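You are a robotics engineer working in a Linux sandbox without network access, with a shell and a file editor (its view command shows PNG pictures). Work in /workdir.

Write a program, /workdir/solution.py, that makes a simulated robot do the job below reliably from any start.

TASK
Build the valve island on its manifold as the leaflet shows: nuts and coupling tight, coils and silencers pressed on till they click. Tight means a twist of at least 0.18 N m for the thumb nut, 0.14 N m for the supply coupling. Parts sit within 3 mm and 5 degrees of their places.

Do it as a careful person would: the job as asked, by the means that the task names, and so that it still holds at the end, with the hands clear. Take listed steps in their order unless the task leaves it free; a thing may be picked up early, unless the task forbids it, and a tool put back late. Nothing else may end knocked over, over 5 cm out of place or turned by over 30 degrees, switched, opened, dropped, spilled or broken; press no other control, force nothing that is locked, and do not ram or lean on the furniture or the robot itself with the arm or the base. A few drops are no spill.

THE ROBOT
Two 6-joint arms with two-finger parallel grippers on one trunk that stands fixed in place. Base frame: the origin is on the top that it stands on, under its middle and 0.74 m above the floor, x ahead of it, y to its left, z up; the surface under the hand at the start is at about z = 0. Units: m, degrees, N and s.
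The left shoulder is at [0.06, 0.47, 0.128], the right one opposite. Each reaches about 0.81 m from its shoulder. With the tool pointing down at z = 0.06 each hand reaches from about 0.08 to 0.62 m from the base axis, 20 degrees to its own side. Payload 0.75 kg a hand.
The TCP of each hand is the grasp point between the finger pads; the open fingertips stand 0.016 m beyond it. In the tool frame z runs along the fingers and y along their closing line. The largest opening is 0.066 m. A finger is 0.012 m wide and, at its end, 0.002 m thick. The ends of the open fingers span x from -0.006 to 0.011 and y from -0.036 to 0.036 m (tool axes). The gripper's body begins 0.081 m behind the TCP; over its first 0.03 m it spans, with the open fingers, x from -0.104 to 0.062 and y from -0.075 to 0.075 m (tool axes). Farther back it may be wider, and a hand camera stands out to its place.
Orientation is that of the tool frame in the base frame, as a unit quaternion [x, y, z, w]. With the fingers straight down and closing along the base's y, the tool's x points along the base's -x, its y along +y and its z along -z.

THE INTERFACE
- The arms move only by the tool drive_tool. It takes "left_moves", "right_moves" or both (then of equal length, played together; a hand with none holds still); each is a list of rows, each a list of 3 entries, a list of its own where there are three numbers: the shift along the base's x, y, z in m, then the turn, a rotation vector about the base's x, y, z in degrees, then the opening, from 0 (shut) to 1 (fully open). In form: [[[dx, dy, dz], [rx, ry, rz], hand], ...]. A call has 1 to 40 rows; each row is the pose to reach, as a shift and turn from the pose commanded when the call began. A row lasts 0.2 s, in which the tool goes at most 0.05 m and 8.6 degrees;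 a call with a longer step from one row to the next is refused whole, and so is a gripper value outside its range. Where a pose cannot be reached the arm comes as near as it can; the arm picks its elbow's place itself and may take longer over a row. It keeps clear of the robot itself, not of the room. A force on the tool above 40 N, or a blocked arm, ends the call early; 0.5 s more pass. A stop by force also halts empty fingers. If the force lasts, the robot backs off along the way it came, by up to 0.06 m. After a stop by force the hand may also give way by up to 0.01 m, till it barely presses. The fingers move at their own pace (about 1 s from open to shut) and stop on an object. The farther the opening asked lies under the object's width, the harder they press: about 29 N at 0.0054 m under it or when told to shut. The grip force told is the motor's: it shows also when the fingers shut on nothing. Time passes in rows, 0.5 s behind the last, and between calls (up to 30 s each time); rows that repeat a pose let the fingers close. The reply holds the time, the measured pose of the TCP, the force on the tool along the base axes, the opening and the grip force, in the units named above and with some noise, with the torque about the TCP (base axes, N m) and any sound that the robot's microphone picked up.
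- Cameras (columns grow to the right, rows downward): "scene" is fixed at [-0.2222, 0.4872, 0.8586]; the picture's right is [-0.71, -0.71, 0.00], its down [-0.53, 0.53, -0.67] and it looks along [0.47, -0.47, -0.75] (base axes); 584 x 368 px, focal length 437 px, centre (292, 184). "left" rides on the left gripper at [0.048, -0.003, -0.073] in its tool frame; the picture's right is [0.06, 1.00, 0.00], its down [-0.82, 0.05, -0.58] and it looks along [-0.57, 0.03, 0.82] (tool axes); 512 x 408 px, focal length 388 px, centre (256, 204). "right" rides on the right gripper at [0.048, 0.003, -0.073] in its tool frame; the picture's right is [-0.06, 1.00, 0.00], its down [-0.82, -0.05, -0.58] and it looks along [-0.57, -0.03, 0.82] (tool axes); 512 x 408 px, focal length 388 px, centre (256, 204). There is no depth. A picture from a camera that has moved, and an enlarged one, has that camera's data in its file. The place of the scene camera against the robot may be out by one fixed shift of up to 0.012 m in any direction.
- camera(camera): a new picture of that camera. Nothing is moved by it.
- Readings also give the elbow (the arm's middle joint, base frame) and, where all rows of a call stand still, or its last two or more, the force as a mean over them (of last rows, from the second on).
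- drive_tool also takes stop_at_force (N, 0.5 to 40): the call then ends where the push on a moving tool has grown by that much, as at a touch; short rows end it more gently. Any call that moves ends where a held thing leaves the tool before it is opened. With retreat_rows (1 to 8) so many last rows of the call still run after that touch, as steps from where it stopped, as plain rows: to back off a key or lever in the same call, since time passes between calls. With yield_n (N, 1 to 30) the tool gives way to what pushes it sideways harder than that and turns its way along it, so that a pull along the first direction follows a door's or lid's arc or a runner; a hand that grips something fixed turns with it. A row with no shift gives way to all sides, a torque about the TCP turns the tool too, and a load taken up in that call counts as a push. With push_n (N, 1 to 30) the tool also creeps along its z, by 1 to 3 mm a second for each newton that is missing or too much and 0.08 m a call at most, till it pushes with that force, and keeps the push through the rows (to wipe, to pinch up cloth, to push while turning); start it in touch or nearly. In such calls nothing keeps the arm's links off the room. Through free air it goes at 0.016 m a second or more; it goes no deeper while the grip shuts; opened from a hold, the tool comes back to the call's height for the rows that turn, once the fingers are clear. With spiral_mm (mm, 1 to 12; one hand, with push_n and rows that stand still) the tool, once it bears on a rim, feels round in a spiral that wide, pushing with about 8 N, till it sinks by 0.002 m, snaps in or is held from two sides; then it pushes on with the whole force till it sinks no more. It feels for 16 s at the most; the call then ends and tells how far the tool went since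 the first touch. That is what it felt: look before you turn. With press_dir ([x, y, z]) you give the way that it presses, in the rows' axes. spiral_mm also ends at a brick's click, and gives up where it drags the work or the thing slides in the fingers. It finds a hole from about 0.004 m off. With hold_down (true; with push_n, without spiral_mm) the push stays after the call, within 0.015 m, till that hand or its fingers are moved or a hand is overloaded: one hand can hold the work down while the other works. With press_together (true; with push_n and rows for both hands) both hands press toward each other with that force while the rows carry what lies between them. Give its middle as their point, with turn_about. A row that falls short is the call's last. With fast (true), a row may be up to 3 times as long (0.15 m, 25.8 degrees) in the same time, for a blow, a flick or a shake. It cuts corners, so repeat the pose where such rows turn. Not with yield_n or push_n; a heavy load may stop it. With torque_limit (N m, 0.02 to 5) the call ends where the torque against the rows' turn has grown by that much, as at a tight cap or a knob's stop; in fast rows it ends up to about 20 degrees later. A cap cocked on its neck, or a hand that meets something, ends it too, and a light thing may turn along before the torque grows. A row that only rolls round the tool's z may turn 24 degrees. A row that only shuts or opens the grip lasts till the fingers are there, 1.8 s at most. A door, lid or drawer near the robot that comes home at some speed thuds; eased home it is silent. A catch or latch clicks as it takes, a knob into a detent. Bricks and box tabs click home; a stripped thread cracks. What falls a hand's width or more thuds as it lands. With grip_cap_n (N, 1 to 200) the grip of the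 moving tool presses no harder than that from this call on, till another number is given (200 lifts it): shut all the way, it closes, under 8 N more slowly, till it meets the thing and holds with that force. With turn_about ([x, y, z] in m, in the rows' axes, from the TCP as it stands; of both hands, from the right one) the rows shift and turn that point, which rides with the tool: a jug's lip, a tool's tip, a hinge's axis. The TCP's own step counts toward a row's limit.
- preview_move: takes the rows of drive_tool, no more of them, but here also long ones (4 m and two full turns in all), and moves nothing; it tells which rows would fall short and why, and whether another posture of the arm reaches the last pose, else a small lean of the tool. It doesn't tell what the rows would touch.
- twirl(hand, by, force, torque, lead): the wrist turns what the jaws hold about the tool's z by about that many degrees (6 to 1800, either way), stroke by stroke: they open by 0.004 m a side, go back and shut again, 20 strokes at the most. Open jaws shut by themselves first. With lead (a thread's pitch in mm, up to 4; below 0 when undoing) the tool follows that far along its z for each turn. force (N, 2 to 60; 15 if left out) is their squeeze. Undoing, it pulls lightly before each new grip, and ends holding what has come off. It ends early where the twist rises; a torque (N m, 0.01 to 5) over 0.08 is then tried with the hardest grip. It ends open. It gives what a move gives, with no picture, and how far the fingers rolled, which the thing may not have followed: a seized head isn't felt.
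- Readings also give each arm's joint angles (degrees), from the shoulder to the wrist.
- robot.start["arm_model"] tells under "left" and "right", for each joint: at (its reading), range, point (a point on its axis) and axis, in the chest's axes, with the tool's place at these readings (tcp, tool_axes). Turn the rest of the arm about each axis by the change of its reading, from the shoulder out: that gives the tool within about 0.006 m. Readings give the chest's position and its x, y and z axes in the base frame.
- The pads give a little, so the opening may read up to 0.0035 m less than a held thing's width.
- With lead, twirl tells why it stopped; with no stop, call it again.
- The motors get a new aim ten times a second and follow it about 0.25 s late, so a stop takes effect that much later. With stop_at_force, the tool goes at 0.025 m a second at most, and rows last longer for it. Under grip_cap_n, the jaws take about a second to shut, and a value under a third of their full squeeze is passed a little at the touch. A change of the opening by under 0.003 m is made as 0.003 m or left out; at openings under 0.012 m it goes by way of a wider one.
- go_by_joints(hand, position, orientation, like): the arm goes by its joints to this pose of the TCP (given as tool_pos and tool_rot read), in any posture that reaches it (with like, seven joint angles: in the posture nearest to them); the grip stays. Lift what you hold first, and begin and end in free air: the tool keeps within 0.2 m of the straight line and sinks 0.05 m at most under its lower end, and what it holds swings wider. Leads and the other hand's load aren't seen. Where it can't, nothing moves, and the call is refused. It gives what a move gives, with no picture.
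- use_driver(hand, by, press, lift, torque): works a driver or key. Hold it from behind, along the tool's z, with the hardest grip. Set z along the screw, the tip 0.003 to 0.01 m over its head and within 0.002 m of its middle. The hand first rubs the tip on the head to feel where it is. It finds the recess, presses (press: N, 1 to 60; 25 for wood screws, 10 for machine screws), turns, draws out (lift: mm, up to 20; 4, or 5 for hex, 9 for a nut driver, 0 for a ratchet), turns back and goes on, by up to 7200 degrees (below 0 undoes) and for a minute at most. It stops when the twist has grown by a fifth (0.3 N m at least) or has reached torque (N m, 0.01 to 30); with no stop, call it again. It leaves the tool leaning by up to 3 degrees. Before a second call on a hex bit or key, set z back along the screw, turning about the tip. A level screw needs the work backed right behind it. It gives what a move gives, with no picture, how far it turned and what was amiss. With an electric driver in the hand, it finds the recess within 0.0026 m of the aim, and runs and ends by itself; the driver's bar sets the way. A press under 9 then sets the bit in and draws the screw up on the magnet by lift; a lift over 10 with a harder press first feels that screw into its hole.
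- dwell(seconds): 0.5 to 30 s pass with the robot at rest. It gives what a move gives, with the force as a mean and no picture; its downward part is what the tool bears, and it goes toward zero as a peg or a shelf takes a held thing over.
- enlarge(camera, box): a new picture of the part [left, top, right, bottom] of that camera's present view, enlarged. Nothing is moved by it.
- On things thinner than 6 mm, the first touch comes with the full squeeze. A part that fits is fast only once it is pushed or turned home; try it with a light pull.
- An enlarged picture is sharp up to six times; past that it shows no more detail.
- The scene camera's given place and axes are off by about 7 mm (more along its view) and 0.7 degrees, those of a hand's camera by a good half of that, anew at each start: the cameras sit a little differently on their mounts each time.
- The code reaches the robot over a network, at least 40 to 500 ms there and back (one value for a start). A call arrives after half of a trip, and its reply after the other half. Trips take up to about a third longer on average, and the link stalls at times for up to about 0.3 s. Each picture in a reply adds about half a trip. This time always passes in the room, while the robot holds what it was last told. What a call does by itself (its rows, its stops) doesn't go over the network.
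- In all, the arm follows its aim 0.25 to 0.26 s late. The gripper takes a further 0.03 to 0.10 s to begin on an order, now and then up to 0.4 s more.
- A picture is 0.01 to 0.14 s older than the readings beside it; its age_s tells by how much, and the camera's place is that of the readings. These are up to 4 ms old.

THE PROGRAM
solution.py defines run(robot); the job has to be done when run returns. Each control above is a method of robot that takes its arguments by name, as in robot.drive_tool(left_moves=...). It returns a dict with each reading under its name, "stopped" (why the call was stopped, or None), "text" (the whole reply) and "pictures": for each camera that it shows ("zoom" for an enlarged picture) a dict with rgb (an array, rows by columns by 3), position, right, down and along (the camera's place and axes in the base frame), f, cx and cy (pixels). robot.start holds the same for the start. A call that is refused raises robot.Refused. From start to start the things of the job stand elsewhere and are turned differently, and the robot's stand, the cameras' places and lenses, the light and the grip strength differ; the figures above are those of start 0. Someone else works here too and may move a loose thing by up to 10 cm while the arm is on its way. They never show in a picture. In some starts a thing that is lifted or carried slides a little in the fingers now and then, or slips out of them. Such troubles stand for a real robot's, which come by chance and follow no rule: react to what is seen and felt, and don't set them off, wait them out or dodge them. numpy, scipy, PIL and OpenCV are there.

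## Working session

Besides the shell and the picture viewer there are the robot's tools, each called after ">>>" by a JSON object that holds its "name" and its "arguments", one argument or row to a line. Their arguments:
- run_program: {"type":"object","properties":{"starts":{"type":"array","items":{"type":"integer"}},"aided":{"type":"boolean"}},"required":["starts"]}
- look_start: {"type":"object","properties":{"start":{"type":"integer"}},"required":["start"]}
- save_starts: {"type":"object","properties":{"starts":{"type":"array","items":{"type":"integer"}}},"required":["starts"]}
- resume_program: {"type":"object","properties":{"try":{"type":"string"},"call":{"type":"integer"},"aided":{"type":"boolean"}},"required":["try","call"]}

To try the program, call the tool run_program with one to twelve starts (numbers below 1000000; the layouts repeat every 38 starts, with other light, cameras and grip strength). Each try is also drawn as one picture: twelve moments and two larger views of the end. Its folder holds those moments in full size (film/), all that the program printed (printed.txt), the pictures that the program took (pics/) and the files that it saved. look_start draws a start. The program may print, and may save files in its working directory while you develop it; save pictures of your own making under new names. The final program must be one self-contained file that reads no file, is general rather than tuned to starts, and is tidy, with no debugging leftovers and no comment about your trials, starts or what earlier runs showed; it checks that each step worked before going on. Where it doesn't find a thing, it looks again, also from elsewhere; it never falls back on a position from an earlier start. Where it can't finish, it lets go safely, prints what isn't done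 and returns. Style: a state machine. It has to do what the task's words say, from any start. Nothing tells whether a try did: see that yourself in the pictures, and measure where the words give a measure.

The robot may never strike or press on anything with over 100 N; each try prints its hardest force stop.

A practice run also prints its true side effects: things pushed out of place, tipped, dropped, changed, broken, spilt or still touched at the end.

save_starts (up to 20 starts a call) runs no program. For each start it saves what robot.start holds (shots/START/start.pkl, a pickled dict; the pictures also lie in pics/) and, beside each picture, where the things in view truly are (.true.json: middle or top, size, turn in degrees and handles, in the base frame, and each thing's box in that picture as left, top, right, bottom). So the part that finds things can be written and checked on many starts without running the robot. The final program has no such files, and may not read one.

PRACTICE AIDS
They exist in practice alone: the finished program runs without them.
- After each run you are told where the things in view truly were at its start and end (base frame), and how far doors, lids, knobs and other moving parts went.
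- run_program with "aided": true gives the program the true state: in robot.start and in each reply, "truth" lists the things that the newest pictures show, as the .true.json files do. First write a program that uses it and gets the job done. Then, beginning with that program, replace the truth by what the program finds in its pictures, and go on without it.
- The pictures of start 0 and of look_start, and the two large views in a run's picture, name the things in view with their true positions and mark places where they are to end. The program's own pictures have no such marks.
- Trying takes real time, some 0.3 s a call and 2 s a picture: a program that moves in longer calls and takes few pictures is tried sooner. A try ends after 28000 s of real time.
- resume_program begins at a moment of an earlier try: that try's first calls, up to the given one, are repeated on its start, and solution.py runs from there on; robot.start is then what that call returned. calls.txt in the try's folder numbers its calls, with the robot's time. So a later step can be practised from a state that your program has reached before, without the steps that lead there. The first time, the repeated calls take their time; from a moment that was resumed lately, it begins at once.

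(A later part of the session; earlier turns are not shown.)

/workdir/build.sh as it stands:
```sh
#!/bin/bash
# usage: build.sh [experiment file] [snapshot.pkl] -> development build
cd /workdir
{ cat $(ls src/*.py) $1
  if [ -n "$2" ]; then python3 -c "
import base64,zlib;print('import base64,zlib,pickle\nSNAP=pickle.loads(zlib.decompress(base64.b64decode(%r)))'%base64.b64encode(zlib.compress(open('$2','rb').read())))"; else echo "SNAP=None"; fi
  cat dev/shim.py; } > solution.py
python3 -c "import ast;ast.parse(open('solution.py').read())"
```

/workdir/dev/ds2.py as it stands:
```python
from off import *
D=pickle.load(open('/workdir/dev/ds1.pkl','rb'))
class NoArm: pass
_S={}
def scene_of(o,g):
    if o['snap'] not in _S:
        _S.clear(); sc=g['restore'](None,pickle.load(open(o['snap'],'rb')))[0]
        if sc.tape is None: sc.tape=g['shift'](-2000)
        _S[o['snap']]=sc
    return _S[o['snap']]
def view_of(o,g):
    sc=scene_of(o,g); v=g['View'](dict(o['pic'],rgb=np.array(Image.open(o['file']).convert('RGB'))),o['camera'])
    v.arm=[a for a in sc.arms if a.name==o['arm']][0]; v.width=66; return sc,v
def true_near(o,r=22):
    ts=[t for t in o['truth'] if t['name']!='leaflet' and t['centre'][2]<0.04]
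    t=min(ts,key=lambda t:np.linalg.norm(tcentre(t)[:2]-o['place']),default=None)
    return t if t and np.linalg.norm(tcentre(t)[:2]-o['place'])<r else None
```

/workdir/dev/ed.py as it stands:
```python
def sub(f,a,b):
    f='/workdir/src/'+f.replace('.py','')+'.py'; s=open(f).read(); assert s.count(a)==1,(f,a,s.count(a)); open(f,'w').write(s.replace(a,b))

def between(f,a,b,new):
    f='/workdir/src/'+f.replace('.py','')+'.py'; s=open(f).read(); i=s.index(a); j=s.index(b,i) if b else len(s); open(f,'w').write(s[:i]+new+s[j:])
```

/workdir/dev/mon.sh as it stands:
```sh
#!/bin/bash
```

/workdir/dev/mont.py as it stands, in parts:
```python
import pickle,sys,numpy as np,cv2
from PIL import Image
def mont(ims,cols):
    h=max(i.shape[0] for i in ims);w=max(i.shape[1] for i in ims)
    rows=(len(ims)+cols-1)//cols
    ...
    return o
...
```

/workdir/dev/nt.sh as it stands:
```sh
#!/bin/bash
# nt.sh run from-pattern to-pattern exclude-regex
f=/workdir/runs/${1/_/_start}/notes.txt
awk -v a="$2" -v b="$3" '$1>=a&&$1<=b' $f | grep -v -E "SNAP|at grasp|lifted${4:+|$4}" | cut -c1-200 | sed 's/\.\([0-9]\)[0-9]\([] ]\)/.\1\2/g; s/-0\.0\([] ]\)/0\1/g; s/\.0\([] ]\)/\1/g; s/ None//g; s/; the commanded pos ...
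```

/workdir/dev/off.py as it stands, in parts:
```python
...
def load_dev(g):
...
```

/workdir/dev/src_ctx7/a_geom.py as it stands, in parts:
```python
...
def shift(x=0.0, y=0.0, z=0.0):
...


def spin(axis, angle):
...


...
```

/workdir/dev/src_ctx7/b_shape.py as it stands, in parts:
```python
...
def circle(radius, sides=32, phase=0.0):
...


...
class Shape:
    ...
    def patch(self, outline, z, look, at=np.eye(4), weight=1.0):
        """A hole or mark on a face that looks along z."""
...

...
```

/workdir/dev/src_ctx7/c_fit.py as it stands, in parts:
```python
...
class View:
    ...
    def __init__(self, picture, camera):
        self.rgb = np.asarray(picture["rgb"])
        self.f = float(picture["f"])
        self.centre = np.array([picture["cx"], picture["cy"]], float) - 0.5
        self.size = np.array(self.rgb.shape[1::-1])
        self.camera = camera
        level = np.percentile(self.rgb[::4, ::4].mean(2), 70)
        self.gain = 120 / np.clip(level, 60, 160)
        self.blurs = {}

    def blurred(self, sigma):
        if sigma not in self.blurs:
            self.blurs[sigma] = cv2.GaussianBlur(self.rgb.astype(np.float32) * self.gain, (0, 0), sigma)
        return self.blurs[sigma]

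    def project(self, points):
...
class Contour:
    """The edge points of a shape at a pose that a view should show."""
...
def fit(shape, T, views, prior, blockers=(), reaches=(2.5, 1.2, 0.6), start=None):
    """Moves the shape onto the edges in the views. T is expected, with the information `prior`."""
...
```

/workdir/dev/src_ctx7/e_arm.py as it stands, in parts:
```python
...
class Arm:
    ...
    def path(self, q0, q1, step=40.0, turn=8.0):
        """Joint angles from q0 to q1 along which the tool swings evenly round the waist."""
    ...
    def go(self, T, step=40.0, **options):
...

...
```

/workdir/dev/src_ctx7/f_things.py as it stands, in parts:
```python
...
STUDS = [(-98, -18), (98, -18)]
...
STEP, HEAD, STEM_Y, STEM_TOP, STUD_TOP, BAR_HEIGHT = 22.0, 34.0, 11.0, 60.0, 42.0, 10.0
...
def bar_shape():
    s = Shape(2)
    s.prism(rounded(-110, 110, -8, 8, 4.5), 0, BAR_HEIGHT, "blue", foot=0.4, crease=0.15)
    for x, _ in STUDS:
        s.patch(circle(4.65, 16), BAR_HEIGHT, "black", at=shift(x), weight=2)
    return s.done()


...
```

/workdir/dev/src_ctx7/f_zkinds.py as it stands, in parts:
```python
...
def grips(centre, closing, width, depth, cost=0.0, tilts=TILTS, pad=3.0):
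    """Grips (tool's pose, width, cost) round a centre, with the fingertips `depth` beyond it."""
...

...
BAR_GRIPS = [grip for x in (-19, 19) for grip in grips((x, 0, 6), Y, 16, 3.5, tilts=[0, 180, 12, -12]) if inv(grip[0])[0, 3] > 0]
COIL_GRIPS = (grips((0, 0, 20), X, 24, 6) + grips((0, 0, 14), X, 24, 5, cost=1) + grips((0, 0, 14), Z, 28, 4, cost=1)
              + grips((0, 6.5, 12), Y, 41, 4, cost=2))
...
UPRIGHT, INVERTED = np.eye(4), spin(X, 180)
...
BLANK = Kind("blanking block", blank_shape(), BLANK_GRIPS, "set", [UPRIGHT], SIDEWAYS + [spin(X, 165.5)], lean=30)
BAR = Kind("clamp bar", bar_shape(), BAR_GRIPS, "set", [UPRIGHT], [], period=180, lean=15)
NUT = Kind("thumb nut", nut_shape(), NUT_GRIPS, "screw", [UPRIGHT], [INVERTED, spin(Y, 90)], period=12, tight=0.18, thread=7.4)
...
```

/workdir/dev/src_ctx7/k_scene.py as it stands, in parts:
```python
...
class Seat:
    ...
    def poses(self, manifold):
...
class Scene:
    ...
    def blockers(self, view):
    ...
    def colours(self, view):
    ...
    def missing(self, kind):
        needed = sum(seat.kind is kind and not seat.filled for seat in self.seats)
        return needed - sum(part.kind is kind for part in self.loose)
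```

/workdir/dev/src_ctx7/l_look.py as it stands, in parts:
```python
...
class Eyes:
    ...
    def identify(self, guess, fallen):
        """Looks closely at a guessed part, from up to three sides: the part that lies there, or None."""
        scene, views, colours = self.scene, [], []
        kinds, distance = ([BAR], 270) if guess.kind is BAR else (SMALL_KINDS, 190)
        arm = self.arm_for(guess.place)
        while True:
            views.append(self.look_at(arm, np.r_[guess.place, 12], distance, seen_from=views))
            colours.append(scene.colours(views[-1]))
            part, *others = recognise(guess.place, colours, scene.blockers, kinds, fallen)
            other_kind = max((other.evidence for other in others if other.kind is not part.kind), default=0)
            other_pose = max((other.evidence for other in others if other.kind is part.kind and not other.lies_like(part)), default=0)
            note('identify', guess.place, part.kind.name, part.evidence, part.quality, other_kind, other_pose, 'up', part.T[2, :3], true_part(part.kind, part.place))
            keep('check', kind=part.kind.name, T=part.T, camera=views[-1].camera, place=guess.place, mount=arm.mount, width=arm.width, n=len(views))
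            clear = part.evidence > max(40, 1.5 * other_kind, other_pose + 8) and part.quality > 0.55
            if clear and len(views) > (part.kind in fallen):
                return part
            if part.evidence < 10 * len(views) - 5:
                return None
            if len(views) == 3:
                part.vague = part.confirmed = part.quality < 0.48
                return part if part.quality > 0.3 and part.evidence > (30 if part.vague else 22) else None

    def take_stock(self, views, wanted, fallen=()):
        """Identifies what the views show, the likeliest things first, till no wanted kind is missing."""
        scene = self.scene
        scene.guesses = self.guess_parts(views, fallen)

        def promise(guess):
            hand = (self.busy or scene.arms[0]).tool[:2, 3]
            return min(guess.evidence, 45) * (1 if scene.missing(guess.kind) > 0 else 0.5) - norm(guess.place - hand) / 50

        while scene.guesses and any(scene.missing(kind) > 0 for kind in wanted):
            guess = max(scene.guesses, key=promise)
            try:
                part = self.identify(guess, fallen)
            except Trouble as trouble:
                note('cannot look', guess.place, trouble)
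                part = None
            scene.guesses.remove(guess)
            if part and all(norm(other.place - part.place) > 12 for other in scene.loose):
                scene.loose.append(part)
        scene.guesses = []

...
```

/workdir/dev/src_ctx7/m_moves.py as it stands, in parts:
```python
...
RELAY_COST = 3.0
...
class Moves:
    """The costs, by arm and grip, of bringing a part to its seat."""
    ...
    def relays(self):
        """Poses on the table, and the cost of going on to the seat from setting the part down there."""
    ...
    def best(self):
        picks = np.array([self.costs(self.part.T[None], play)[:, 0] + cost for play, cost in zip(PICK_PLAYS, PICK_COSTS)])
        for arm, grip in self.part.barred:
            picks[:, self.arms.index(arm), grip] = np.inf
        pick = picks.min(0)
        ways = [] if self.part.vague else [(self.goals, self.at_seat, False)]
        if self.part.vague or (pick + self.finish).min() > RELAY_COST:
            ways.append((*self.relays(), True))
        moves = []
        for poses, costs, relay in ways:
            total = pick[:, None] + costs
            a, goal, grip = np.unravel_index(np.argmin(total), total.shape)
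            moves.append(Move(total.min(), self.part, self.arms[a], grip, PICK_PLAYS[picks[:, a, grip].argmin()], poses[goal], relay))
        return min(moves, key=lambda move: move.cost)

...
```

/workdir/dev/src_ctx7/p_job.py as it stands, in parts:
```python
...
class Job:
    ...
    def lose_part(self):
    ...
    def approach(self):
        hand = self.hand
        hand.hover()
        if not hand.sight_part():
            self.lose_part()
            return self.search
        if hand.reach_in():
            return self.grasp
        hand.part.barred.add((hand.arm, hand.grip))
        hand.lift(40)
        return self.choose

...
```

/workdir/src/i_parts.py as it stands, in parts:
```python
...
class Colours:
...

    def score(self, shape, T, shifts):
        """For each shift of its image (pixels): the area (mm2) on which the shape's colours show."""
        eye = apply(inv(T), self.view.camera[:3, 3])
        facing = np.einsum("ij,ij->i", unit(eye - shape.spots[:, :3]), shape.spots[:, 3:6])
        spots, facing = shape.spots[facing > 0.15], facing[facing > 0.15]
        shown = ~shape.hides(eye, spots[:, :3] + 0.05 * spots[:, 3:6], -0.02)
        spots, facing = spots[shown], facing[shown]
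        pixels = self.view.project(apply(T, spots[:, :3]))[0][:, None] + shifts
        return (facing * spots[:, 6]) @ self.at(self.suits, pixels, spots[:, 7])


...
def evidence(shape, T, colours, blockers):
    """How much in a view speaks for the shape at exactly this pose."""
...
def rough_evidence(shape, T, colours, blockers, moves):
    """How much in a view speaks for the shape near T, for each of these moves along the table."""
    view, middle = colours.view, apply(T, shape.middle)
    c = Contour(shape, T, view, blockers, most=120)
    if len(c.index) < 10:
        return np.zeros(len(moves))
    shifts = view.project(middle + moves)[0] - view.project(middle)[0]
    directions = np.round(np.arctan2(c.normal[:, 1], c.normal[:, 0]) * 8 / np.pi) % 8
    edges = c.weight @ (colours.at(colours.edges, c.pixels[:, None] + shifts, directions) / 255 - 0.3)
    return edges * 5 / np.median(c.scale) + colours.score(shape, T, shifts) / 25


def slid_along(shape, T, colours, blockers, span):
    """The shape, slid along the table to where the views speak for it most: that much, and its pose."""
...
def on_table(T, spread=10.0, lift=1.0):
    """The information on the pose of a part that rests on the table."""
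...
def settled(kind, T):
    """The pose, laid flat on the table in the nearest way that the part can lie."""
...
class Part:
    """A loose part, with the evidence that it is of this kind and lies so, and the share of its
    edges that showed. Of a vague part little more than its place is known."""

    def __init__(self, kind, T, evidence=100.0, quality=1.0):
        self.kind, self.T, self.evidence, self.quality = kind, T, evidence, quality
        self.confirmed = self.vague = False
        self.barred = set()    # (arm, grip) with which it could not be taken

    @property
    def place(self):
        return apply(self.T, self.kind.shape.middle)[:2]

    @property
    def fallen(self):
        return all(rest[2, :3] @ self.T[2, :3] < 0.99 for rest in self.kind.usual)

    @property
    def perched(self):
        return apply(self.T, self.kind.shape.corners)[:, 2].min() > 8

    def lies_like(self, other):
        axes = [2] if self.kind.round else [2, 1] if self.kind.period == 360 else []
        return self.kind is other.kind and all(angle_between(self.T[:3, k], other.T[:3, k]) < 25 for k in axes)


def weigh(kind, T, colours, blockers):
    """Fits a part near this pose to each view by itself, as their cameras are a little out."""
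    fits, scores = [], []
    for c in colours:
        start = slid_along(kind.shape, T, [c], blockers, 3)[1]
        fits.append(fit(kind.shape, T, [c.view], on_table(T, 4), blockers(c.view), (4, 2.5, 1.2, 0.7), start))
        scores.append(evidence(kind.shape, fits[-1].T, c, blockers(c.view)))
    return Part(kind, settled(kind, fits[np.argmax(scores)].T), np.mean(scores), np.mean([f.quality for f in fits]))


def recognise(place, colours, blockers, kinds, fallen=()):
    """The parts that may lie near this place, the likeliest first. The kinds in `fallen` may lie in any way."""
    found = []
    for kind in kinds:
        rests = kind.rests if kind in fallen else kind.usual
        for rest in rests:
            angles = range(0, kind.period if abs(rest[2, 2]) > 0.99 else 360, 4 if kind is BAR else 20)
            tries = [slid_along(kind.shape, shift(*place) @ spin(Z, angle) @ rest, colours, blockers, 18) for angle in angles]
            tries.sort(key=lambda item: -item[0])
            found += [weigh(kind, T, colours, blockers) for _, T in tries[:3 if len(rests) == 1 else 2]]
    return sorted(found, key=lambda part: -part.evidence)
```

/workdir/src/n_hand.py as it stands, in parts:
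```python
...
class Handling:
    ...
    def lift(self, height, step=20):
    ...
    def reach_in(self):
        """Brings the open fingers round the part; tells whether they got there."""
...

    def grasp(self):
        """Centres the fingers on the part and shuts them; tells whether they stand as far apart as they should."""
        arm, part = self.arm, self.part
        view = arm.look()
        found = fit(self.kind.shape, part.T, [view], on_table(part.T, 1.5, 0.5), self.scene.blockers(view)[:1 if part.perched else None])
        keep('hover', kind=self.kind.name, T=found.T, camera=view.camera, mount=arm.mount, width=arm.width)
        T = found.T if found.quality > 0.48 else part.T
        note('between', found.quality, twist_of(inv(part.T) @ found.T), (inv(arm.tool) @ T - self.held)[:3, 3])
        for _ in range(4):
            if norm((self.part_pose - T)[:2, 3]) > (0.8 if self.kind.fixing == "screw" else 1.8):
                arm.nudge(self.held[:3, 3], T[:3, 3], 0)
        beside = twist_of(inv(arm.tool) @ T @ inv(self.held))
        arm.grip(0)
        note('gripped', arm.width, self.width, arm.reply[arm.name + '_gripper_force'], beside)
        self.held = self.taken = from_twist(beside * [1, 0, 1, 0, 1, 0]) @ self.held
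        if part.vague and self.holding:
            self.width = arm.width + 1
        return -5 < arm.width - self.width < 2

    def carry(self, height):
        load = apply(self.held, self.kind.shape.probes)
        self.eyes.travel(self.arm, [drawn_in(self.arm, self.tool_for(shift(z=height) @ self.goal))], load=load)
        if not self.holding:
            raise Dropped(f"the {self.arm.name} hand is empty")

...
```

```bash
cd /workdir/dev; cat > /tmp/e2.py <<'E'
import sys; sys.path.insert(0,'/workdir/dev')
from ed import *
sub('c_fit','''        self.blurs = {}

    def blurred(self, sigma):
        if sigma not in self.blurs:
            self.blurs[sigma] = cv2.GaussianBlur(self.rgb.astype(np.float32) * self.gain, (0, 0), sigma)
        return self.blurs[sigma]
''','''
    @lru_cache(maxsize=20)
    def blurred(self, sigma):
        return cv2.GaussianBlur(self.rgb.astype(np.float32) * self.gain, (0, 0), sigma)
''')
sub('c_fit','level = np.percentile(self.rgb[::4, ::4].mean(2), 70)\n        self.gain = 120 / np.clip(level, 60, 160)','level = np.percentile(self.rgb[::4, ::4].mean(2), 70)\n        self.gain = float(120 / np.clip(level, 60, 160))')
sub('i_parts','''    def score(self, shape, T, shifts):''','''    def sharpness(self, contour, shifts):
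        """For each of a contour's points and each shift (pixels): whether a sharp edge runs along it (0 to 1)."""
        directions = np.round(np.arctan2(contour.normal[:, 1], contour.normal[:, 0]) * 8 / np.pi) % 8
        return self.at(self.edges, contour.pixels[:, None] + shifts, directions) / 255

    def score(self, shape, T, shifts):''')
sub('i_parts','''    directions = np.round(np.arctan2(c.normal[:, 1], c.normal[:, 0]) * 8 / np.pi) % 8
    edges = c.weight @ (colours.at(colours.edges, c.pixels[:, None] + shifts, directions) / 255 - 0.3)
    return edges * 5 / np.median(c.scale) + colours.score(shape, T, shifts) / 25
''','''    edges = c.weight @ (colours.sharpness(c, shifts) - 0.3)
    return edges * 5 / np.median(c.scale) + colours.score(shape, T, shifts) / 25


def solidity(shape, T, colours, blockers):
    """The share of the shape's outline along which sharp edges run; a shadow has few."""
    c = Contour(shape, T, colours.view, blockers, most=200)
    if len(c.index) < 10:
        return 0.0
    weight = c.weight * ~colours.hidden[tuple(np.round(c.pixels).astype(int).T[::-1])]
    return weight @ colours.sharpness(c, 0)[:, 0] / (weight.sum() + 5)
''')
sub('i_parts','''    """A loose part, with the evidence that it is of this kind and lies so, and the share of its
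    edges that showed. Of a vague part little more than its place is known."""

    def __init__(self, kind, T, evidence=100.0, quality=1.0):
        self.kind, self.T, self.evidence, self.quality = kind, T, evidence, quality
''','''    """A loose part, with the evidence that it is of this kind and lies so, and the shares of its
    edges that showed exactly and roughly. Of a vague part little more than its place is known."""

    def __init__(self, kind, T, evidence=100.0, quality=1.0, solidity=1.0):
        self.kind, self.T, self.evidence, self.quality, self.solidity = kind, T, evidence, quality, solidity
''')
between('i_parts','    fits, scores = [], []','def recognise','''    poses, scores = [], []
    for c in colours:
        start = slid_along(kind.shape, T, [c], blockers, 3)[1]
        found = fit(kind.shape, T, [c.view], on_table(T, 4), blockers(c.view), (4, 2.5, 1.2, 0.7), start)
        seen = kind.shape, found.T, c, blockers(c.view)
        poses.append(found.T)
        scores.append((evidence(*seen), found.quality, solidity(*seen)))
    return Part(kind, settled(kind, poses[np.argmax(scores, axis=0)[0]]), *np.mean(scores, axis=0))


''')
sub('i_parts','''    @property
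    def perched(self):''','''    @property
    def on_edge(self):
        return self.kind is BAR and self.fallen and not self.perched

    @property
    def perched(self):''')
between('l_look','''            clear = part.evidence''','''    def take_stock''','''            clear = part.evidence > max(28, 1.5 * other_kind, other_pose + 8) and part.quality > 0.55
            if clear and len(views) > (part.kind in fallen):
                return part
            if part.evidence < 10 * len(views) - 5 or part.solidity < 0.2 + 0.08 * len(views):
                return None
            if len(views) == 3:
                part.vague = part.confirmed = part.quality < 0.48
                return part if part.quality > 0.3 and part.evidence > (30 if part.vague else 22) else None

''')
sub('l_look',"part.evidence, part.quality, other_kind","part.evidence, part.quality, part.solidity, other_kind")
sub('k_scene','return needed - sum(part.kind is kind for part in self.loose)','return needed - sum(part.kind is kind and not part.vague for part in self.loose)')
sub('f_things','''    for x, _ in STUDS:
        s.patch(circle(4.65, 16), BAR_HEIGHT, "black", at=shift(x), weight=2)
''','''    for x, _ in STUDS:
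        for height, at in ((BAR_HEIGHT, np.eye(4)), (0, spin(X, 180))):
            s.patch(circle(4.65, 16), height, "black", at=shift(x) @ at, weight=2)
''')
sub('f_zkinds','''COIL_GRIPS =''','''BAR_GRIPS += grips((0, 0, 5), Z, 16, -4.5, cost=2, tilts=[0, 180])    # beside its upper edge, to push it over
COIL_GRIPS =''')
sub('f_zkinds','"set", [UPRIGHT], [], period=180','"set", [UPRIGHT], [spin(X, 90)], period=180')
sub('m_moves','''        ways = [] if self.part.vague else [(self.goals, self.at_seat, False)]
        if self.part.vague or (pick + self.finish).min() > RELAY_COST:
            ways.append((*self.relays(), True))
''','''        ways = [] if self.part.vague else [(self.goals, self.at_seat, False)]
        if self.part.on_edge:
            ways = [(self.part.T[None], np.zeros((1, 1, 1)), True)]
        elif self.part.vague or (pick + self.finish).min() > RELAY_COST:
            ways.append((*self.relays(), True))
''')
sub('n_hand','''    def carry(self, height):''','''    def push_over(self):
        self.arm.go(self.arm.tool @ shift(y=(self.arm.opening - BAR_HEIGHT) / 2 + 11), 4, stop_at_force=20)
        self.lift(50)

    def carry(self, height):''')
sub('p_job','''        if hand.reach_in():
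            return self.grasp
''','''        if hand.reach_in():
            return self.push_over if hand.part.on_edge else self.grasp
''')
sub('p_job','''    def grasp(self):
''','''    def push_over(self):
        self.hand.push_over()
        self.lose_part()
        return self.search

    def grasp(self):
''')
E
python3 /tmp/e2.py; cat > t83.py <<'E'
from ds2 import *
load_dev(globals())
for run,calls in (('031_10',(278,280,282)),('031_20',(338,340)),('031_35',(287,289))):
    C=[]
    for o in [o for o in D if o['run']==run and o['call'] in calls]:
        sc,v=view_of(o,globals()); C.append(sc.colours(v)); t=time.time()
        P=recognise(o['place'],C,sc.blockers,[BAR],[BAR]); print(run,round(time.time()-t,1),[(int(p.evidence),round(float(p.quality),2),round(float(p.solidity),2),p.on_edge) for p in P])
    m=Moves(sc,sc.seats[4],P[0]).best(); print(m.cost,m.arm.name,m.grip,m.play,m.relay,(P[0].T@BAR.grips[m.grip])[:3])
E
python3 t83.py
```

```text
031_10 1.5 [(269, 0.72, 0.76, True), (269, 0.72, 0.76, True), (227, 0.47, 0.68, False), (227, 0.47, 0.68, False)]
031_10 2.5 [(232, 0.77, 0.81, True), (219, 0.76, 0.77, True), (190, 0.49, 0.63, False), (162, 0.38, 0.56, False)]
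031_10 3.8 [(254, 0.78, 0.83, True), (247, 0.77, 0.8, True), (202, 0.49, 0.66, False), (179, 0.4, 0.65, False)]
2.7000000569182436 left 9 14 True [[ -0.97   0.24   0.   423.78]
 [  0.24   0.97   0.   257.43]
 [ -0.     0.    -1.    27.7 ]]
031_20 1.1 [(348, 0.88, 0.87, False), (159, 0.64, 0.67, True), (158, 0.36, 0.6, False), (146, 0.63, 0.66, True)]
031_20 2.5 [(355, 0.88, 0.88, False), (355, 0.88, 0.88, False), (218, 0.65, 0.74, True), (203, 0.64, 0.73, True)]
5.535580359001258 left 4 14 True [[  0.05  -1.     0.   268.83]
 [ -1.    -0.05   0.   230.14]
 [  0.     0.    -1.    17.7 ]]
031_35 1.4 [(215, 0.77, 0.86, False), (215, 0.77, 0.86, False), (129, 0.39, 0.74, True), (118, 0.62, 0.75, True)]
031_35 2.6 [(283, 0.83, 0.87, False), (283, 0.83, 0.87, False), (170, 0.46, 0.79, True), (168, 0.59, 0.77, True)]
1.5550387999371982 left 4 14 False [[ -0.02  -1.     0.   315.79]
 [ -1.     0.02   0.   506.16]
 [  0.     0.    -1.    17.7 ]]
```

```bash
cd /workdir; ./build.sh "" && cat dev/mon.sh; rm dev/mon.txt; (nohup dev/mon.sh >/dev/null 2>&1 &)
```

```text
#!/bin/bash
```

>>> {"name": "run_program", "arguments": {
  "starts": [3,5,8,9,11,12,13,14],
  "aided": true
}}

```text
start 3: the program ran to its end; ended at 1850 s after 731 calls; force stops 0; side effects: none; picture: runs/032_start3/film.png
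truly, at the start (base frame, m): silver air valve middle [0.376, 0.054, 0.03], turned -141.0 degrees; red air valve middle [0.135, 0.065, 0.03], turned -128.0 degrees; silver air valve middle [0.112, -0.224, 0.03], turned -153.0 degrees; blanking block middle [0.292, 0.146, 0.015], turned -41.0 degrees; clamp bar middle [0.166, 0.288, 0.005], turned 4.0 degrees; thumb nut middle [0.38, -0.052, 0.008], turned -11.0 degrees; thumb nut middle [0.258, 0.393, 0.008], turned -85.0 degrees; solenoid coil middle [0.25, -0.33, 0.014], turned -81.0 degrees; solenoid coil middle [0.469, -0.356, 0.014], turned 137.0 degrees; exhaust silencer middle [0.389, -0.356, 0.009], turned 91.0 degrees; exhaust silencer middle [0.354, -0.125, 0.009], turned -81.0 degrees; supply coupling middle [0.187, -0.363, 0.012], turned 14.0 degrees; leaflet middle [0.535, 0.003, 0.133], turned -88.0 degrees
truly, at the end (base frame, m): silver air valve middle [0.245, -0.177, 0.074], turned -90.0 degrees; red air valve middle [0.245, -0.101, 0.074], turned -90.0 degrees; silver air valve middle [0.245, -0.063, 0.074], turned -90.0 degrees; blanking block middle [0.245, -0.139, 0.059], turned -90.0 degrees; clamp bar middle [0.229, -0.119, 0.081], turned -89.0 degrees; thumb nut middle [0.38, -0.052, 0.008], turned -11.0 degrees; thumb nut middle [0.258, 0.393, 0.008], turned -85.0 degrees; solenoid coil middle [0.421, -0.506, 0.014], turned 80.0 degrees; solenoid coil middle [0.25, -0.33, 0.014], turned -81.0 degrees; solenoid coil middle [0.469, -0.356, 0.014], turned 137.0 degrees; exhaust silencer middle [0.389, -0.356, 0.009], turned 91.0 degrees; exhaust silencer middle [0.354, -0.125, 0.009], turned -81.0 degrees; supply coupling middle [0.187, -0.363, 0.012], turned 14.0 degrees
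Not done: clamp bar, thumb nut 1, thumb nut 2, coil on station 1, coil on station 2, coil on station 4, silencer 1, silencer 2, supply coupling

start 5: the program ran to its end; ended at 2153 s after 897 calls; force stops 0; side effects: none; picture: runs/032_start5/film.png
truly, at the start (base frame, m): silver air valve middle [0.182, 0.159, 0.03], turned -51.0 degrees; red air valve middle [0.417, 0.223, 0.03], turned -176.0 degrees; silver air valve middle [0.161, 0.265, 0.03], turned -83.0 degrees; blanking block middle [0.2, 0.466, 0.015], turned 180.0 degrees; clamp bar middle [0.328, 0.371, 0.005], turned -37.0 degrees; thumb nut middle [0.456, 0.365, 0.008], turned -70.0 degrees; thumb nut middle [0.261, 0.258, 0.008], turned -14.0 degrees; solenoid coil middle [0.405, 0.061, 0.014], turned -180.0 degrees; solenoid coil middle [0.174, -0.16, 0.014], turned -19.0 degrees; solenoid coil middle [0.294, -0.2, 0.014], turned -6.0 degrees; exhaust silencer middle [0.149, -0.332, 0.009], turned -28.0 degrees; exhaust silencer middle [0.122, -0.168, 0.009], turned 87.0 degrees; supply coupling middle [0.403, -0.034, 0.012], turned 141.0 degrees
truly, at the end (base frame, m): silver air valve middle [0.295, -0.027, 0.074], turned -90.0 degrees; red air valve middle [0.295, 0.049, 0.074], turned -90.0 degrees; silver air valve middle [0.295, 0.087, 0.074], turned -90.0 degrees; blanking block middle [0.295, 0.011, 0.059], turned -90.0 degrees; clamp bar middle [0.278, 0.029, 0.071], turned -90.0 degrees; thumb nut middle [0.277, -0.068, 0.083], turned 50.0 degrees; thumb nut middle [0.277, 0.128, 0.084], turned -12.0 degrees; solenoid coil middle [0.312, 0.087, 0.092], turned -90.0 degrees; solenoid coil middle [0.312, -0.027, 0.092], turned -91.0 degrees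; solenoid coil middle [0.313, 0.049, 0.092], turned -90.0 degrees; exhaust silencer middle [0.32, -0.068, 0.064], turned 72.0 degrees; exhaust silencer middle [0.32, 0.128, 0.064], turned 157.0 degrees; supply coupling middle [0.299, 0.17, 0.063], turned 43.0 degrees
While in 'relay': the part slipped out of the left hand
While in 'fasten': the thumb nut is not between the fingers
The valve island is built.

start 8: the program ran to its end; ended at 1942 s after 816 calls; force stops 0; side effects: none; picture: runs/032_start8/film.png
truly, at the start (base frame, m): silver air valve middle [0.425, 0.083, 0.03], turned -6.0 degrees; red air valve middle [0.224, 0.362, 0.03], turned -13.0 degrees; silver air valve middle [0.114, 0.059, 0.03], turned -140.0 degrees; blanking block middle [0.418, 0.231, 0.015], turned 95.0 degrees; clamp bar middle [0.417, 0.486, 0.005], turned -15.0 degrees; thumb nut middle [0.438, 0.155, 0.008], turned -11.0 degrees; thumb nut middle [0.466, 0.335, 0.008], turned -119.0 degrees; solenoid coil middle [0.399, -0.218, 0.014], turned -13.0 degrees; solenoid coil middle [0.185, -0.364, 0.014], turned -170.0 degrees; exhaust silencer middle [0.263, -0.207, 0.009], turned 61.0 degrees; exhaust silencer middle [0.129, -0.214, 0.009], turned -39.0 degrees; supply coupling middle [0.173, -0.081, 0.012], turned -143.0 degrees; leaflet middle [0.589, -0.029, 0.133], turned -86.0 degrees
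truly, at the end (base frame, m): silver air valve middle [0.295, 0.087, 0.074], turned -90.0 degrees; red air valve middle [0.295, 0.049, 0.074], turned -90.0 degrees; silver air valve middle [0.295, -0.027, 0.074], turned -90.0 degrees; blanking block middle [0.295, 0.011, 0.059], turned -90.0 degrees; clamp bar middle [0.278, 0.03, 0.071], turned -90.0 degrees; thumb nut middle [0.277, 0.128, 0.084], turned 127.0 degrees; thumb nut middle [0.277, -0.068, 0.083], turned -54.0 degrees; solenoid coil middle [0.312, 0.087, 0.092], turned -90.0 degrees; solenoid coil middle [0.312, -0.027, 0.092], turned -90.0 degrees; solenoid coil middle [0.312, 0.049, 0.092], turned -90.0 degrees; exhaust silencer middle [0.32, -0.068, 0.064], turned 139.0 degrees; exhaust silencer middle [0.32, 0.128, 0.064], turned -110.0 degrees; supply coupling middle [0.299, 0.17, 0.063], turned 47.0 degrees
While in 'bring': the part slipped out of the left hand
The valve island is built.

start 9: the program ran to its end; ended at 545 s after 214 calls; force stops 0; side effects: none; picture: runs/032_start9/film.png
truly, at the start (base frame, m): silver air valve middle [0.418, -0.163, 0.03], turned -107.0 degrees; red air valve middle [0.377, -0.073, 0.03], turned 173.0 degrees; silver air valve middle [0.174, -0.141, 0.03], turned -59.0 degrees; blanking block middle [0.143, -0.024, 0.015], turned -6.0 degrees; clamp bar middle [0.423, 0.299, 0.005], turned 65.0 degrees; thumb nut middle [0.072, 0.317, 0.008], turned -166.0 degrees; thumb nut middle [0.287, 0.119, 0.008], turned 160.0 degrees; solenoid coil middle [0.197, -0.555, 0.014], turned 24.0 degrees; solenoid coil middle [0.298, -0.528, 0.014], turned 115.0 degrees; solenoid coil middle [0.39, -0.313, 0.014], turned -76.0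 degrees; exhaust silencer middle [0.378, -0.481, 0.009], turned 146.0 degrees; exhaust silencer middle [0.321, -0.422, 0.009], turned -149.0 degrees; supply coupling middle [0.235, -0.357, 0.012], turned 145.0 degrees; leaflet middle [0.594, -0.063, 0.133], turned -88.0 degrees
truly, at the end (base frame, m): silver air valve middle [0.295, -0.227, 0.074], turned -90.0 degrees; red air valve middle [0.295, -0.151, 0.074], turned -90.0 degrees; silver air valve middle [0.295, -0.113, 0.074], turned -90.0 degrees; blanking block middle [0.295, -0.189, 0.059], turned -90.0 degrees; clamp bar middle [0.044, -0.089, 0.005], turned 29.0 degrees; thumb nut middle [0.072, 0.317, 0.008], turned -166.0 degrees; thumb nut middle [0.287, 0.119, 0.008], turned 160.0 degrees; solenoid coil middle [0.197, -0.555, 0.014], turned 24.0 degrees; solenoid coil middle [0.298, -0.528, 0.014], turned 115.0 degrees; solenoid coil middle [0.39, -0.313, 0.014], turned -76.0 degrees; exhaust silencer middle [0.378, -0.481, 0.009], turned 146.0 degrees; exhaust silencer middle [0.321, -0.422, 0.009], turned -149.0 degrees; supply coupling middle [0.235, -0.357, 0.012], turned 145.0 degrees
No way to take the clamp bar
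Not done: clamp bar, thumb nut 1, thumb nut 2, coil on station 1, coil on station 2, coil on station 4, silencer 1, silencer 2, supply coupling

start 11: the program ran to its end; ended at 2111 s after 921 calls; force stops 0; side effects: none; picture: runs/032_start11/film.png
truly, at the start (base frame, m): silver air valve middle [0.399, -0.137, 0.03], turned 85.0 degrees; red air valve middle [0.187, -0.005, 0.03], turned -178.0 degrees; silver air valve middle [0.129, 0.204, 0.03], turned 114.0 degrees; blanking block middle [0.169, 0.272, 0.015], turned 23.0 degrees; clamp bar middle [0.36, 0.185, 0.005], turned -4.0 degrees; thumb nut middle [0.135, -0.028, 0.008], turned -2.0 degrees; thumb nut middle [0.291, 0.262, 0.008], turned 80.0 degrees; solenoid coil middle [0.41, -0.266, 0.014], turned 50.0 degrees; solenoid coil middle [0.366, -0.392, 0.014], turned -79.0 degrees; solenoid coil middle [0.434, -0.579, 0.014], turned 15.0 degrees; exhaust silencer middle [0.128, -0.1, 0.009], turned 50.0 degrees; exhaust silencer middle [0.184, -0.229, 0.009], turned -112.0 degrees; supply coupling middle [0.193, -0.417, 0.012], turned -130.0 degrees; leaflet middle [0.558, -0.138, 0.133], turned -89.0 degrees
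truly, at the end (base frame, m): silver air valve middle [0.295, -0.113, 0.074], turned -91.0 degrees; red air valve middle [0.295, -0.151, 0.074], turned -89.0 degrees; silver air valve middle [0.295, -0.227, 0.074], turned -90.0 degrees; blanking block middle [0.295, -0.189, 0.059], turned -91.0 degrees; clamp bar middle [0.278, -0.169, 0.071], turned 90.0 degrees; thumb nut middle [0.277, -0.072, 0.084], turned -79.0 degrees; thumb nut middle [0.277, -0.268, 0.083], turned 90.0 degrees; solenoid coil middle [0.312, -0.227, 0.092], turned -90.0 degrees; solenoid coil middle [0.313, -0.151, 0.092], turned -90.0 degrees; solenoid coil middle [0.312, -0.113, 0.092], turned -90.0 degrees; exhaust silencer middle [0.32, -0.072, 0.064], turned 39.0 degrees; exhaust silencer middle [0.32, -0.268, 0.064], turned -46.0 degrees; supply coupling middle [0.299, -0.03, 0.063], turned -72.0 degrees
While in 'grasp': the part slipped out of the left hand
While in 'fasten': the thumb nut is not between the fingers
While in 'relay': the part slipped out of the right hand
The valve island is built.

start 12: the program ran to its end; ended at 2114 s after 1021 calls; force stops 1, the hardest at 48 N; side effects: none; picture: runs/032_start12/film.png
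truly, at the start (base frame, m): silver air valve middle [0.143, 0.175, 0.03], turned -50.0 degrees; red air valve middle [0.244, 0.349, 0.03], turned 5.0 degrees; silver air valve middle [0.383, -0.063, 0.03], turned 31.0 degrees; blanking block middle [0.536, 0.237, 0.015], turned 104.0 degrees; clamp bar middle [0.38, 0.27, 0.005], turned 1.0 degrees; thumb nut middle [0.391, 0.443, 0.008], turned -145.0 degrees; thumb nut middle [0.398, 0.021, 0.008], turned 57.0 degrees; solenoid coil middle [0.211, -0.504, 0.014], turned 172.0 degrees; solenoid coil middle [0.281, -0.272, 0.014], turned 29.0 degrees; solenoid coil middle [0.174, -0.158, 0.014], turned 101.0 degrees; exhaust silencer middle [0.178, -0.225, 0.009], turned 55.0 degrees; exhaust silencer middle [0.235, -0.228, 0.009], turned 157.0 degrees; supply coupling middle [0.11, -0.284, 0.012], turned 137.0 degrees; leaflet middle [0.548, -0.081, 0.133], turned -85.0 degrees
truly, at the end (base frame, m): silver air valve middle [0.295, -0.127, 0.074], turned -90.0 degrees; red air valve middle [0.295, -0.051, 0.074], turned -90.0 degrees; silver air valve middle [0.295, -0.013, 0.074], turned -90.0 degrees; blanking block middle [0.295, -0.089, 0.059], turned -90.0 degrees; clamp bar middle [0.278, -0.071, 0.071], turned -90.0 degrees; thumb nut middle [0.277, 0.028, 0.085], turned -131.0 degrees; thumb nut middle [0.277, -0.168, 0.083], turned -179.0 degrees; solenoid coil middle [0.313, -0.127, 0.092], turned -90.0 degrees; solenoid coil middle [0.312, -0.013, 0.092], turned -90.0 degrees; solenoid coil middle [0.312, -0.051, 0.092], turned -90.0 degrees; exhaust silencer middle [0.32, 0.028, 0.064], turned -158.0 degrees; exhaust silencer middle [0.32, -0.168, 0.064], turned 106.0 degrees; supply coupling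 middle [0.299, 0.07, 0.063], turned 36.0 degrees
While in 'fasten': the thumb nut is not between the fingers
While in 'grasp': the part slipped out of the left hand
While in 'approach': no clear way for the right arm
The valve island is built.

start 13: the program ran to its end; ended at 2232 s after 929 calls; force stops 0; side effects: none; picture: runs/032_start13/film.png
truly, at the start (base frame, m): silver air valve middle [0.278, 0.213, 0.03], turned 94.0 degrees; red air valve middle [0.287, 0.313, 0.03], turned 37.0 degrees; silver air valve middle [0.077, 0.137, 0.03], turned -76.0 degrees; blanking block middle [0.201, 0.168, 0.015], turned 27.0 degrees; clamp bar middle [0.443, 0.361, 0.005], turned -76.0 degrees; thumb nut middle [0.085, 0.198, 0.008], turned -114.0 degrees; thumb nut middle [0.45, 0.128, 0.008], turned 19.0 degrees; solenoid coil middle [0.405, 0.011, 0.014], turned -154.0 degrees; solenoid coil middle [0.106, -0.077, 0.014], turned -62.0 degrees; solenoid coil middle [0.4, -0.364, 0.014], turned -155.0 degrees; exhaust silencer middle [0.132, -0.152, 0.009], turned 42.0 degrees; exhaust silencer middle [0.173, -0.25, 0.009], turned 10.0 degrees; supply coupling middle [0.342, -0.247, 0.012], turned 42.0 degrees; leaflet middle [0.613, 0.087, 0.133], turned -88.0 degrees
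truly, at the end (base frame, m): silver air valve middle [0.295, -0.077, 0.074], turned -90.0 degrees; red air valve middle [0.295, -0.001, 0.074], turned -90.0 degrees; silver air valve middle [0.295, 0.037, 0.074], turned -90.0 degrees; clamp bar middle [0.278, -0.021, 0.071], turned 90.0 degrees; thumb nut middle [0.277, 0.078, 0.084], turned -103.0 degrees; thumb nut middle [0.277, -0.118, 0.083], turned 18.0 degrees; solenoid coil middle [0.312, -0.077, 0.092], turned -90.0 degrees; solenoid coil middle [0.312, 0.037, 0.092], turned -90.0 degrees; exhaust silencer middle [0.32, 0.078, 0.064], turned 143.0 degrees; supply coupling middle [0.299, 0.12, 0.063], turned 108.0 degrees
While in 'bring': the part slipped out of the right hand
While in 'grasp': the part slipped out of the right hand
The valve island is built.

start 14: the program ran to its end; ended at 2079 s after 900 calls; force stops 2, the hardest at 40 N; side effects: none; picture: runs/032_start14/film.png
truly, at the start (base frame, m): silver air valve middle [0.412, 0.352, 0.03], turned -77.0 degrees; red air valve middle [0.282, 0.241, 0.03], turned -119.0 degrees; silver air valve middle [0.265, 0.357, 0.03], turned -113.0 degrees; blanking block middle [0.432, 0.208, 0.015], turned 49.0 degrees; clamp bar middle [0.34, 0.265, 0.005], turned -88.0 degrees; thumb nut middle [0.132, -0.074, 0.008], turned 97.0 degrees; solenoid coil middle [0.124, -0.233, 0.014], turned 26.0 degrees; solenoid coil middle [0.423, -0.345, 0.014], turned -18.0 degrees; solenoid coil middle [0.421, -0.241, 0.014], turned 138.0 degrees; exhaust silencer middle [0.337, -0.237, 0.009], turned -76.0 degrees; exhaust silencer middle [0.324, -0.33, 0.009], turned -97.0 degrees; supply coupling middle [0.415, -0.13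, 0.012], turned 2.0 degrees; leaflet middle [0.596, -0.047, 0.133], turned -90.0 degrees
truly, at the end (base frame, m): silver air valve middle [0.295, -0.013, 0.074], turned -90.0 degrees; red air valve middle [0.295, -0.051, 0.074], turned -90.0 degrees; blanking block middle [0.295, -0.089, 0.059], turned -90.0 degrees; clamp bar middle [0.278, -0.071, 0.071], turned 90.0 degrees; thumb nut middle [0.277, 0.028, 0.084], turned 132.0 degrees; thumb nut middle [0.277, -0.168, 0.083], turned 73.0 degrees; solenoid coil middle [0.312, -0.013, 0.092], turned -92.0 degrees; solenoid coil middle [0.312, -0.051, 0.092], turned -90.0 degrees; solenoid coil middle [0.312, -0.127, 0.092], turned -90.0 degrees; exhaust silencer middle [0.32, 0.028, 0.064], turned 143.0 degrees; supply coupling middle [0.299, 0.07, 0.063], turned -76.0 degrees
The valve island is built.
```

```bash
cd /workdir/dev; cat mon.txt | cut -c1-80; ./nt.sh 032_3 195 330 "guess|STATE|between|close|island" | cut -c1-150 | head -90
```

```text
196 reached 1.7
199 gripped 53.9 54 28.9 [0.4 0.2 1.2 0 0.9 0.2]
202 held 0.5 0.4 139.2 [0 0.1 -0.2 0 -0.1 -0.3] 
202 error [0.4 -1.2 38.3 -0.2 0 -0.1]
204 held 0.6 0.6 147.8 [0 0.1 -0.2 -0.1 0 -0.3] 
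205 held 0.5 0.5 179.8 [-0.1 0.1 -0.3 0 0 -0.4] 
205 error [-0.1 1.2 10.7 -0.3 0.1 -0.1]
208 aligned (0 0) [-0.1 0.2 11.6 -0.7 0 0] 2
209 dipped [0.3 0.8 6.3 -1.1 -0.7 0]
209    TRUE [245 -178 80] -90 1
210 sunk -3 [-0.9 0.7 -0.8 -0.1 0 0]
211 pushed 8 [-0.5 0.9 -0.8 0 -0.1 -0.4] (3.6 7.2 13.00)
213 released [-0.4 0.6 -0.8 0 -0.2 -0.3]
217 inspect silver valve on station 4 0.7 0.5 [-0.6 -0.2 -0.5 0.1 -0.6 -0.5] (0.5 0.5 0.3 0.29)
217    TRUE [245 -177 74] -90 0
217 MOVE clamp bar left 4 4.6 True [168.1 288.8] [140 40 0]
220 hover clamp bar 182.5 0.8 TRUE clamp  d2 z5 yaw4 tilt0
223 reached 1.4
225 gripped 15.1 16 29.1 [-0.2 -1.5 0 0.1 0.7 0.3]
228 held 0.9 0.9 128.8 [0.4 0 -0.2 0 0 0.3] 
232 released [-0.8 -2.4 0.5 0 0.2 0.4]
234 MOVE clamp bar right 4 1.6 False [142.3 38.6] [233.1 -119 66]
238 hover clamp bar 168.9 0.8 TRUE clamp  d5 z5 yaw75 tilt0
241 reached 1.3
243 gripped 15.1 16 28.7 [0.7 -0.2 -1.1 0 0.3 -0.2]
246 held 0.8 0.8 123 [-0.4 0 0 0 0 0.1] 
246 error [1 1.2 44.4 0.6 0 0.1]
248 held 0.8 0.8 123.7 [-0.6 0 0 0 -0.1 0.1] 
249 held 0.8 0.8 123.3 [-0.6 0 0 0 -0.1 0.1] 
249 error [1.6 -1.8 24.7 1.1 -0.1 0.4]
251 aligned (0 0) [-0.7 0.1 25.3 1.7 0.4 0] 2
252 dipped [-0.2 0 19.4 1.2 -0.4 0]
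252    TRUE [230 -119 91] -90 0
253 sunk 8 [-1.2 0.2 19.3 0.3 0.7 0.2]
254 held 0.8 0.8 125.9 [-1.1 0.2 0.6 0 -0.2 -0.2] 
254 error [-1.6 3.1 20.8 -0.3 0.7 -0.2]
254 MISSED
254    TRUE [231 -118 91] -90 2
256 held 0.8 0.8 122.4 [-0.7 0.2 0.3 -0.1 -0.2 -0.2] 
256 error [-1.6 3.8 25.8 -0.7 0.3 -0.4]
258 held 0.8 0.8 121.7 [-0.4 0.2 0.2 -0.1 -0.2 -0.2] 
259 held 0.8 0.8 119.9 [-0.4 0.2 0.2 -0.1 -0.2 -0.2] 
259 error [-0.5 -2.7 24.6 0.6 -0.3 -0.1]
262 aligned (0 0) [-0.4 0 25.1 1.6 -0.4 0] 3
263 dipped [-0.2 0.1 20 1.3 -1 0]
263    TRUE [230 -120 91] -90 0
264 sunk 8 [-2.2 1.2 20.2 0.7 1.2 0.2]
265 held 0.8 0.8 117.9 [-0.9 0.3 0.5 0 -1.4 -0.4] 
265 error [-1.6 3.8 20.7 0.2 0.4 0.1]
265 MISSED
265    TRUE [231 -118 91] -90 2
267 held 0.8 0.8 119.6 [-0.5 0.3 0.7 -0.2 -1 -0.4] 
267 error [-1.8 5.3 28.3 0.1 0.9 0.1]
269 held 0.8 0.8 119.1 [0 0.3 0.3 -0.2 -1.1 -0.4] 
270 held 0.8 0.8 117 [0 0.3 0.3 -0.2 -1.1 -0.5] 
270 error [0.6 -1.8 24.4 0.7 -0.4 0.1]
273 aligned (1.4 0) [-1.9 0.3 24.8 1.5 0.2 0] 3
274 dipped [-0.8 -0.3 19.5 1 -0.7 0]
274    TRUE [229 -119 91] -90 1
275 sunk 8 [-1.5 0 19.8 0.3 0.8 0]
276 held 0.8 0.8 122.3 [-0.3 0.2 0.8 -0.1 -1.4 -0.3] 
276 error [-1 2.2 20.8 -0.2 0.6 0.1]
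276 MISSED
276    TRUE [229 -118 91] -90 2
278 held 0.8 0.8 120.2 [0 0.2 0.5 -0.1 -1.4 -0.4] 
278 error [-0.1 1.6 26.3 -0.5 0.3 0]
280 held 0.8 0.8 122 [0.1 0.2 0.6 -0.1 -1.3 -0.3] 
281 held 0.8 0.8 119.9 [0.1 0.2 0.6 -0.1 -1.3 -0.4] 
281 error [0.4 -2 24.3 0.6 0.3 0]
284 aligned (-1.4 0) [1.4 -0.4 24.7 1 0.1 0.2] 3
285 dipped [1.4 -0.5 17.4 0.5 -0.7 0.4]
285    TRUE [229 -121 88] -90 2
286 sunk 8 [0.4 -0.5 11.5 0.2 0.3 0.6]
287 held 0.5 0.6 82.4 [-0.8 0.3 0.4 0 -1.4 -0.9] 
287 error [-0.3 1.3 11.9 0 0.3 0]
288 sunk -3 [-1.2 0.3 11.1 0.5 1.1 0]
289 pushed 8 [-1.1 0.3 11.1 0.5 1.1 0] (2.6 5.5 12.10)
291 released [-1.2 0.3 11.1 0.6 1.1 0.1]
295 inspect clamp bar 0.6 0.4 [-0.9 0.6 10.2 0.9 -0.4 -3] (0.2 0.3 0.3 0.3 0.4 0.38)
297 inspect clamp bar 0.7 0.3 [0.2 0.1 -1.4 -0.7 -0.1 -0.5] (0.3 0.3 0.3 0.3 0.3 0.29)
299 inspect clamp bar 0.6 0.3 [-0.9 -0.3 17.2 -1.4 0.9 4] (0.1 0.2 0.2 0.2 0.1 0.14)
299 MOVE clamp bar right 4 1.8 False [233.6 -118] [233.1 -119 66]
307 identify [536 -244] clamp bar -59.1 0.3 0 0 0 up [0 0 1] TRUE coil d143 z14 yaw137 tilt0
309 identify [383.7 -54.8] thumb nut 86.1 0.8 0.8 22.9 0 up [0 0 1] TRUE thumb  d7 z8 yaw-11 tilt0
311 identify [403.1 -20.3] supply coupling 17.2 0.3 0.5 -12.3 1.9 up [-1 0 0] TRUE thumb  d14 z8 yaw-11 tilt0
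313 identify [403.1 -20.3] supply coupling 16.9 0.3 0.5 -12.2 -1.5 up [-1 0 0] TRUE thumb  d14 z8 yaw-11 tilt0
316 identify [403.1 -20.3] supply coupling 3.1 0.3 0.5 -9 -6.5 up [-1 0 0] TRUE thumb  d14 z8 yaw-11 tilt0cat: mon.txt: No such file or directory
```

```bash
cd /workdir/dev; python3 hv.py 3 1.2 032_3:249,281,287,295,297,299 && echo ok; python3 - <<'E'
from util import *
L=pickle.load(open('/workdir/runs/032_start3/log.pkl','rb'))
for i in (285,286,288,289,290,291,295,299):
    r=L[i]['r']; print(i,[(t['centre'],t['yaw'],t['tilt'],t.get('foot_top_z')) for t in r.get('truth',[]) if t['name']=='clamp bar'],r.get('right_force'),r.get('right_torque'),r.get('heard'))
E
```

```text
ok
285 [([0.229, -0.121, 0.088], -90.0, 2, [0.08, 0.096])] [-2.3, -0.7, -3.0] [0.05, -0.08, 0.12] None
286 [([0.229, -0.12, 0.081], -90.0, 6, [0.064, 0.097])] [-0.6, 0.2, 2.2] [-0.04, 0.06, 0.02] None
288 [([0.229, -0.119, 0.081], -89.0, 6, [0.064, 0.097])] [-4.5, -6.2, 17.6] [-0.1, 0.11, 0.02] None
289 [([0.229, -0.119, 0.081], -89.0, 6, [0.064, 0.097])] [2.6, 5.5, 12.1] [0.21, 0.03, 0.06] None
290 [([0.229, -0.119, 0.081], -89.0, 6, [0.064, 0.097])] [2.5, 3.2, 2.9] [-0.25, 0.09, -0.01] None
291 [([0.229, -0.119, 0.081], -89.0, 7, [0.064, 0.098])] [0.8, 0.9, 0.6] [-0.05, 0.06, -0.01] None
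295 [([0.229, -0.119, 0.081], -89.0, 7, [0.064, 0.098])] None None None
299 [([0.229, -0.119, 0.081], -89.0, 7, [0.064, 0.098])] None None None
```

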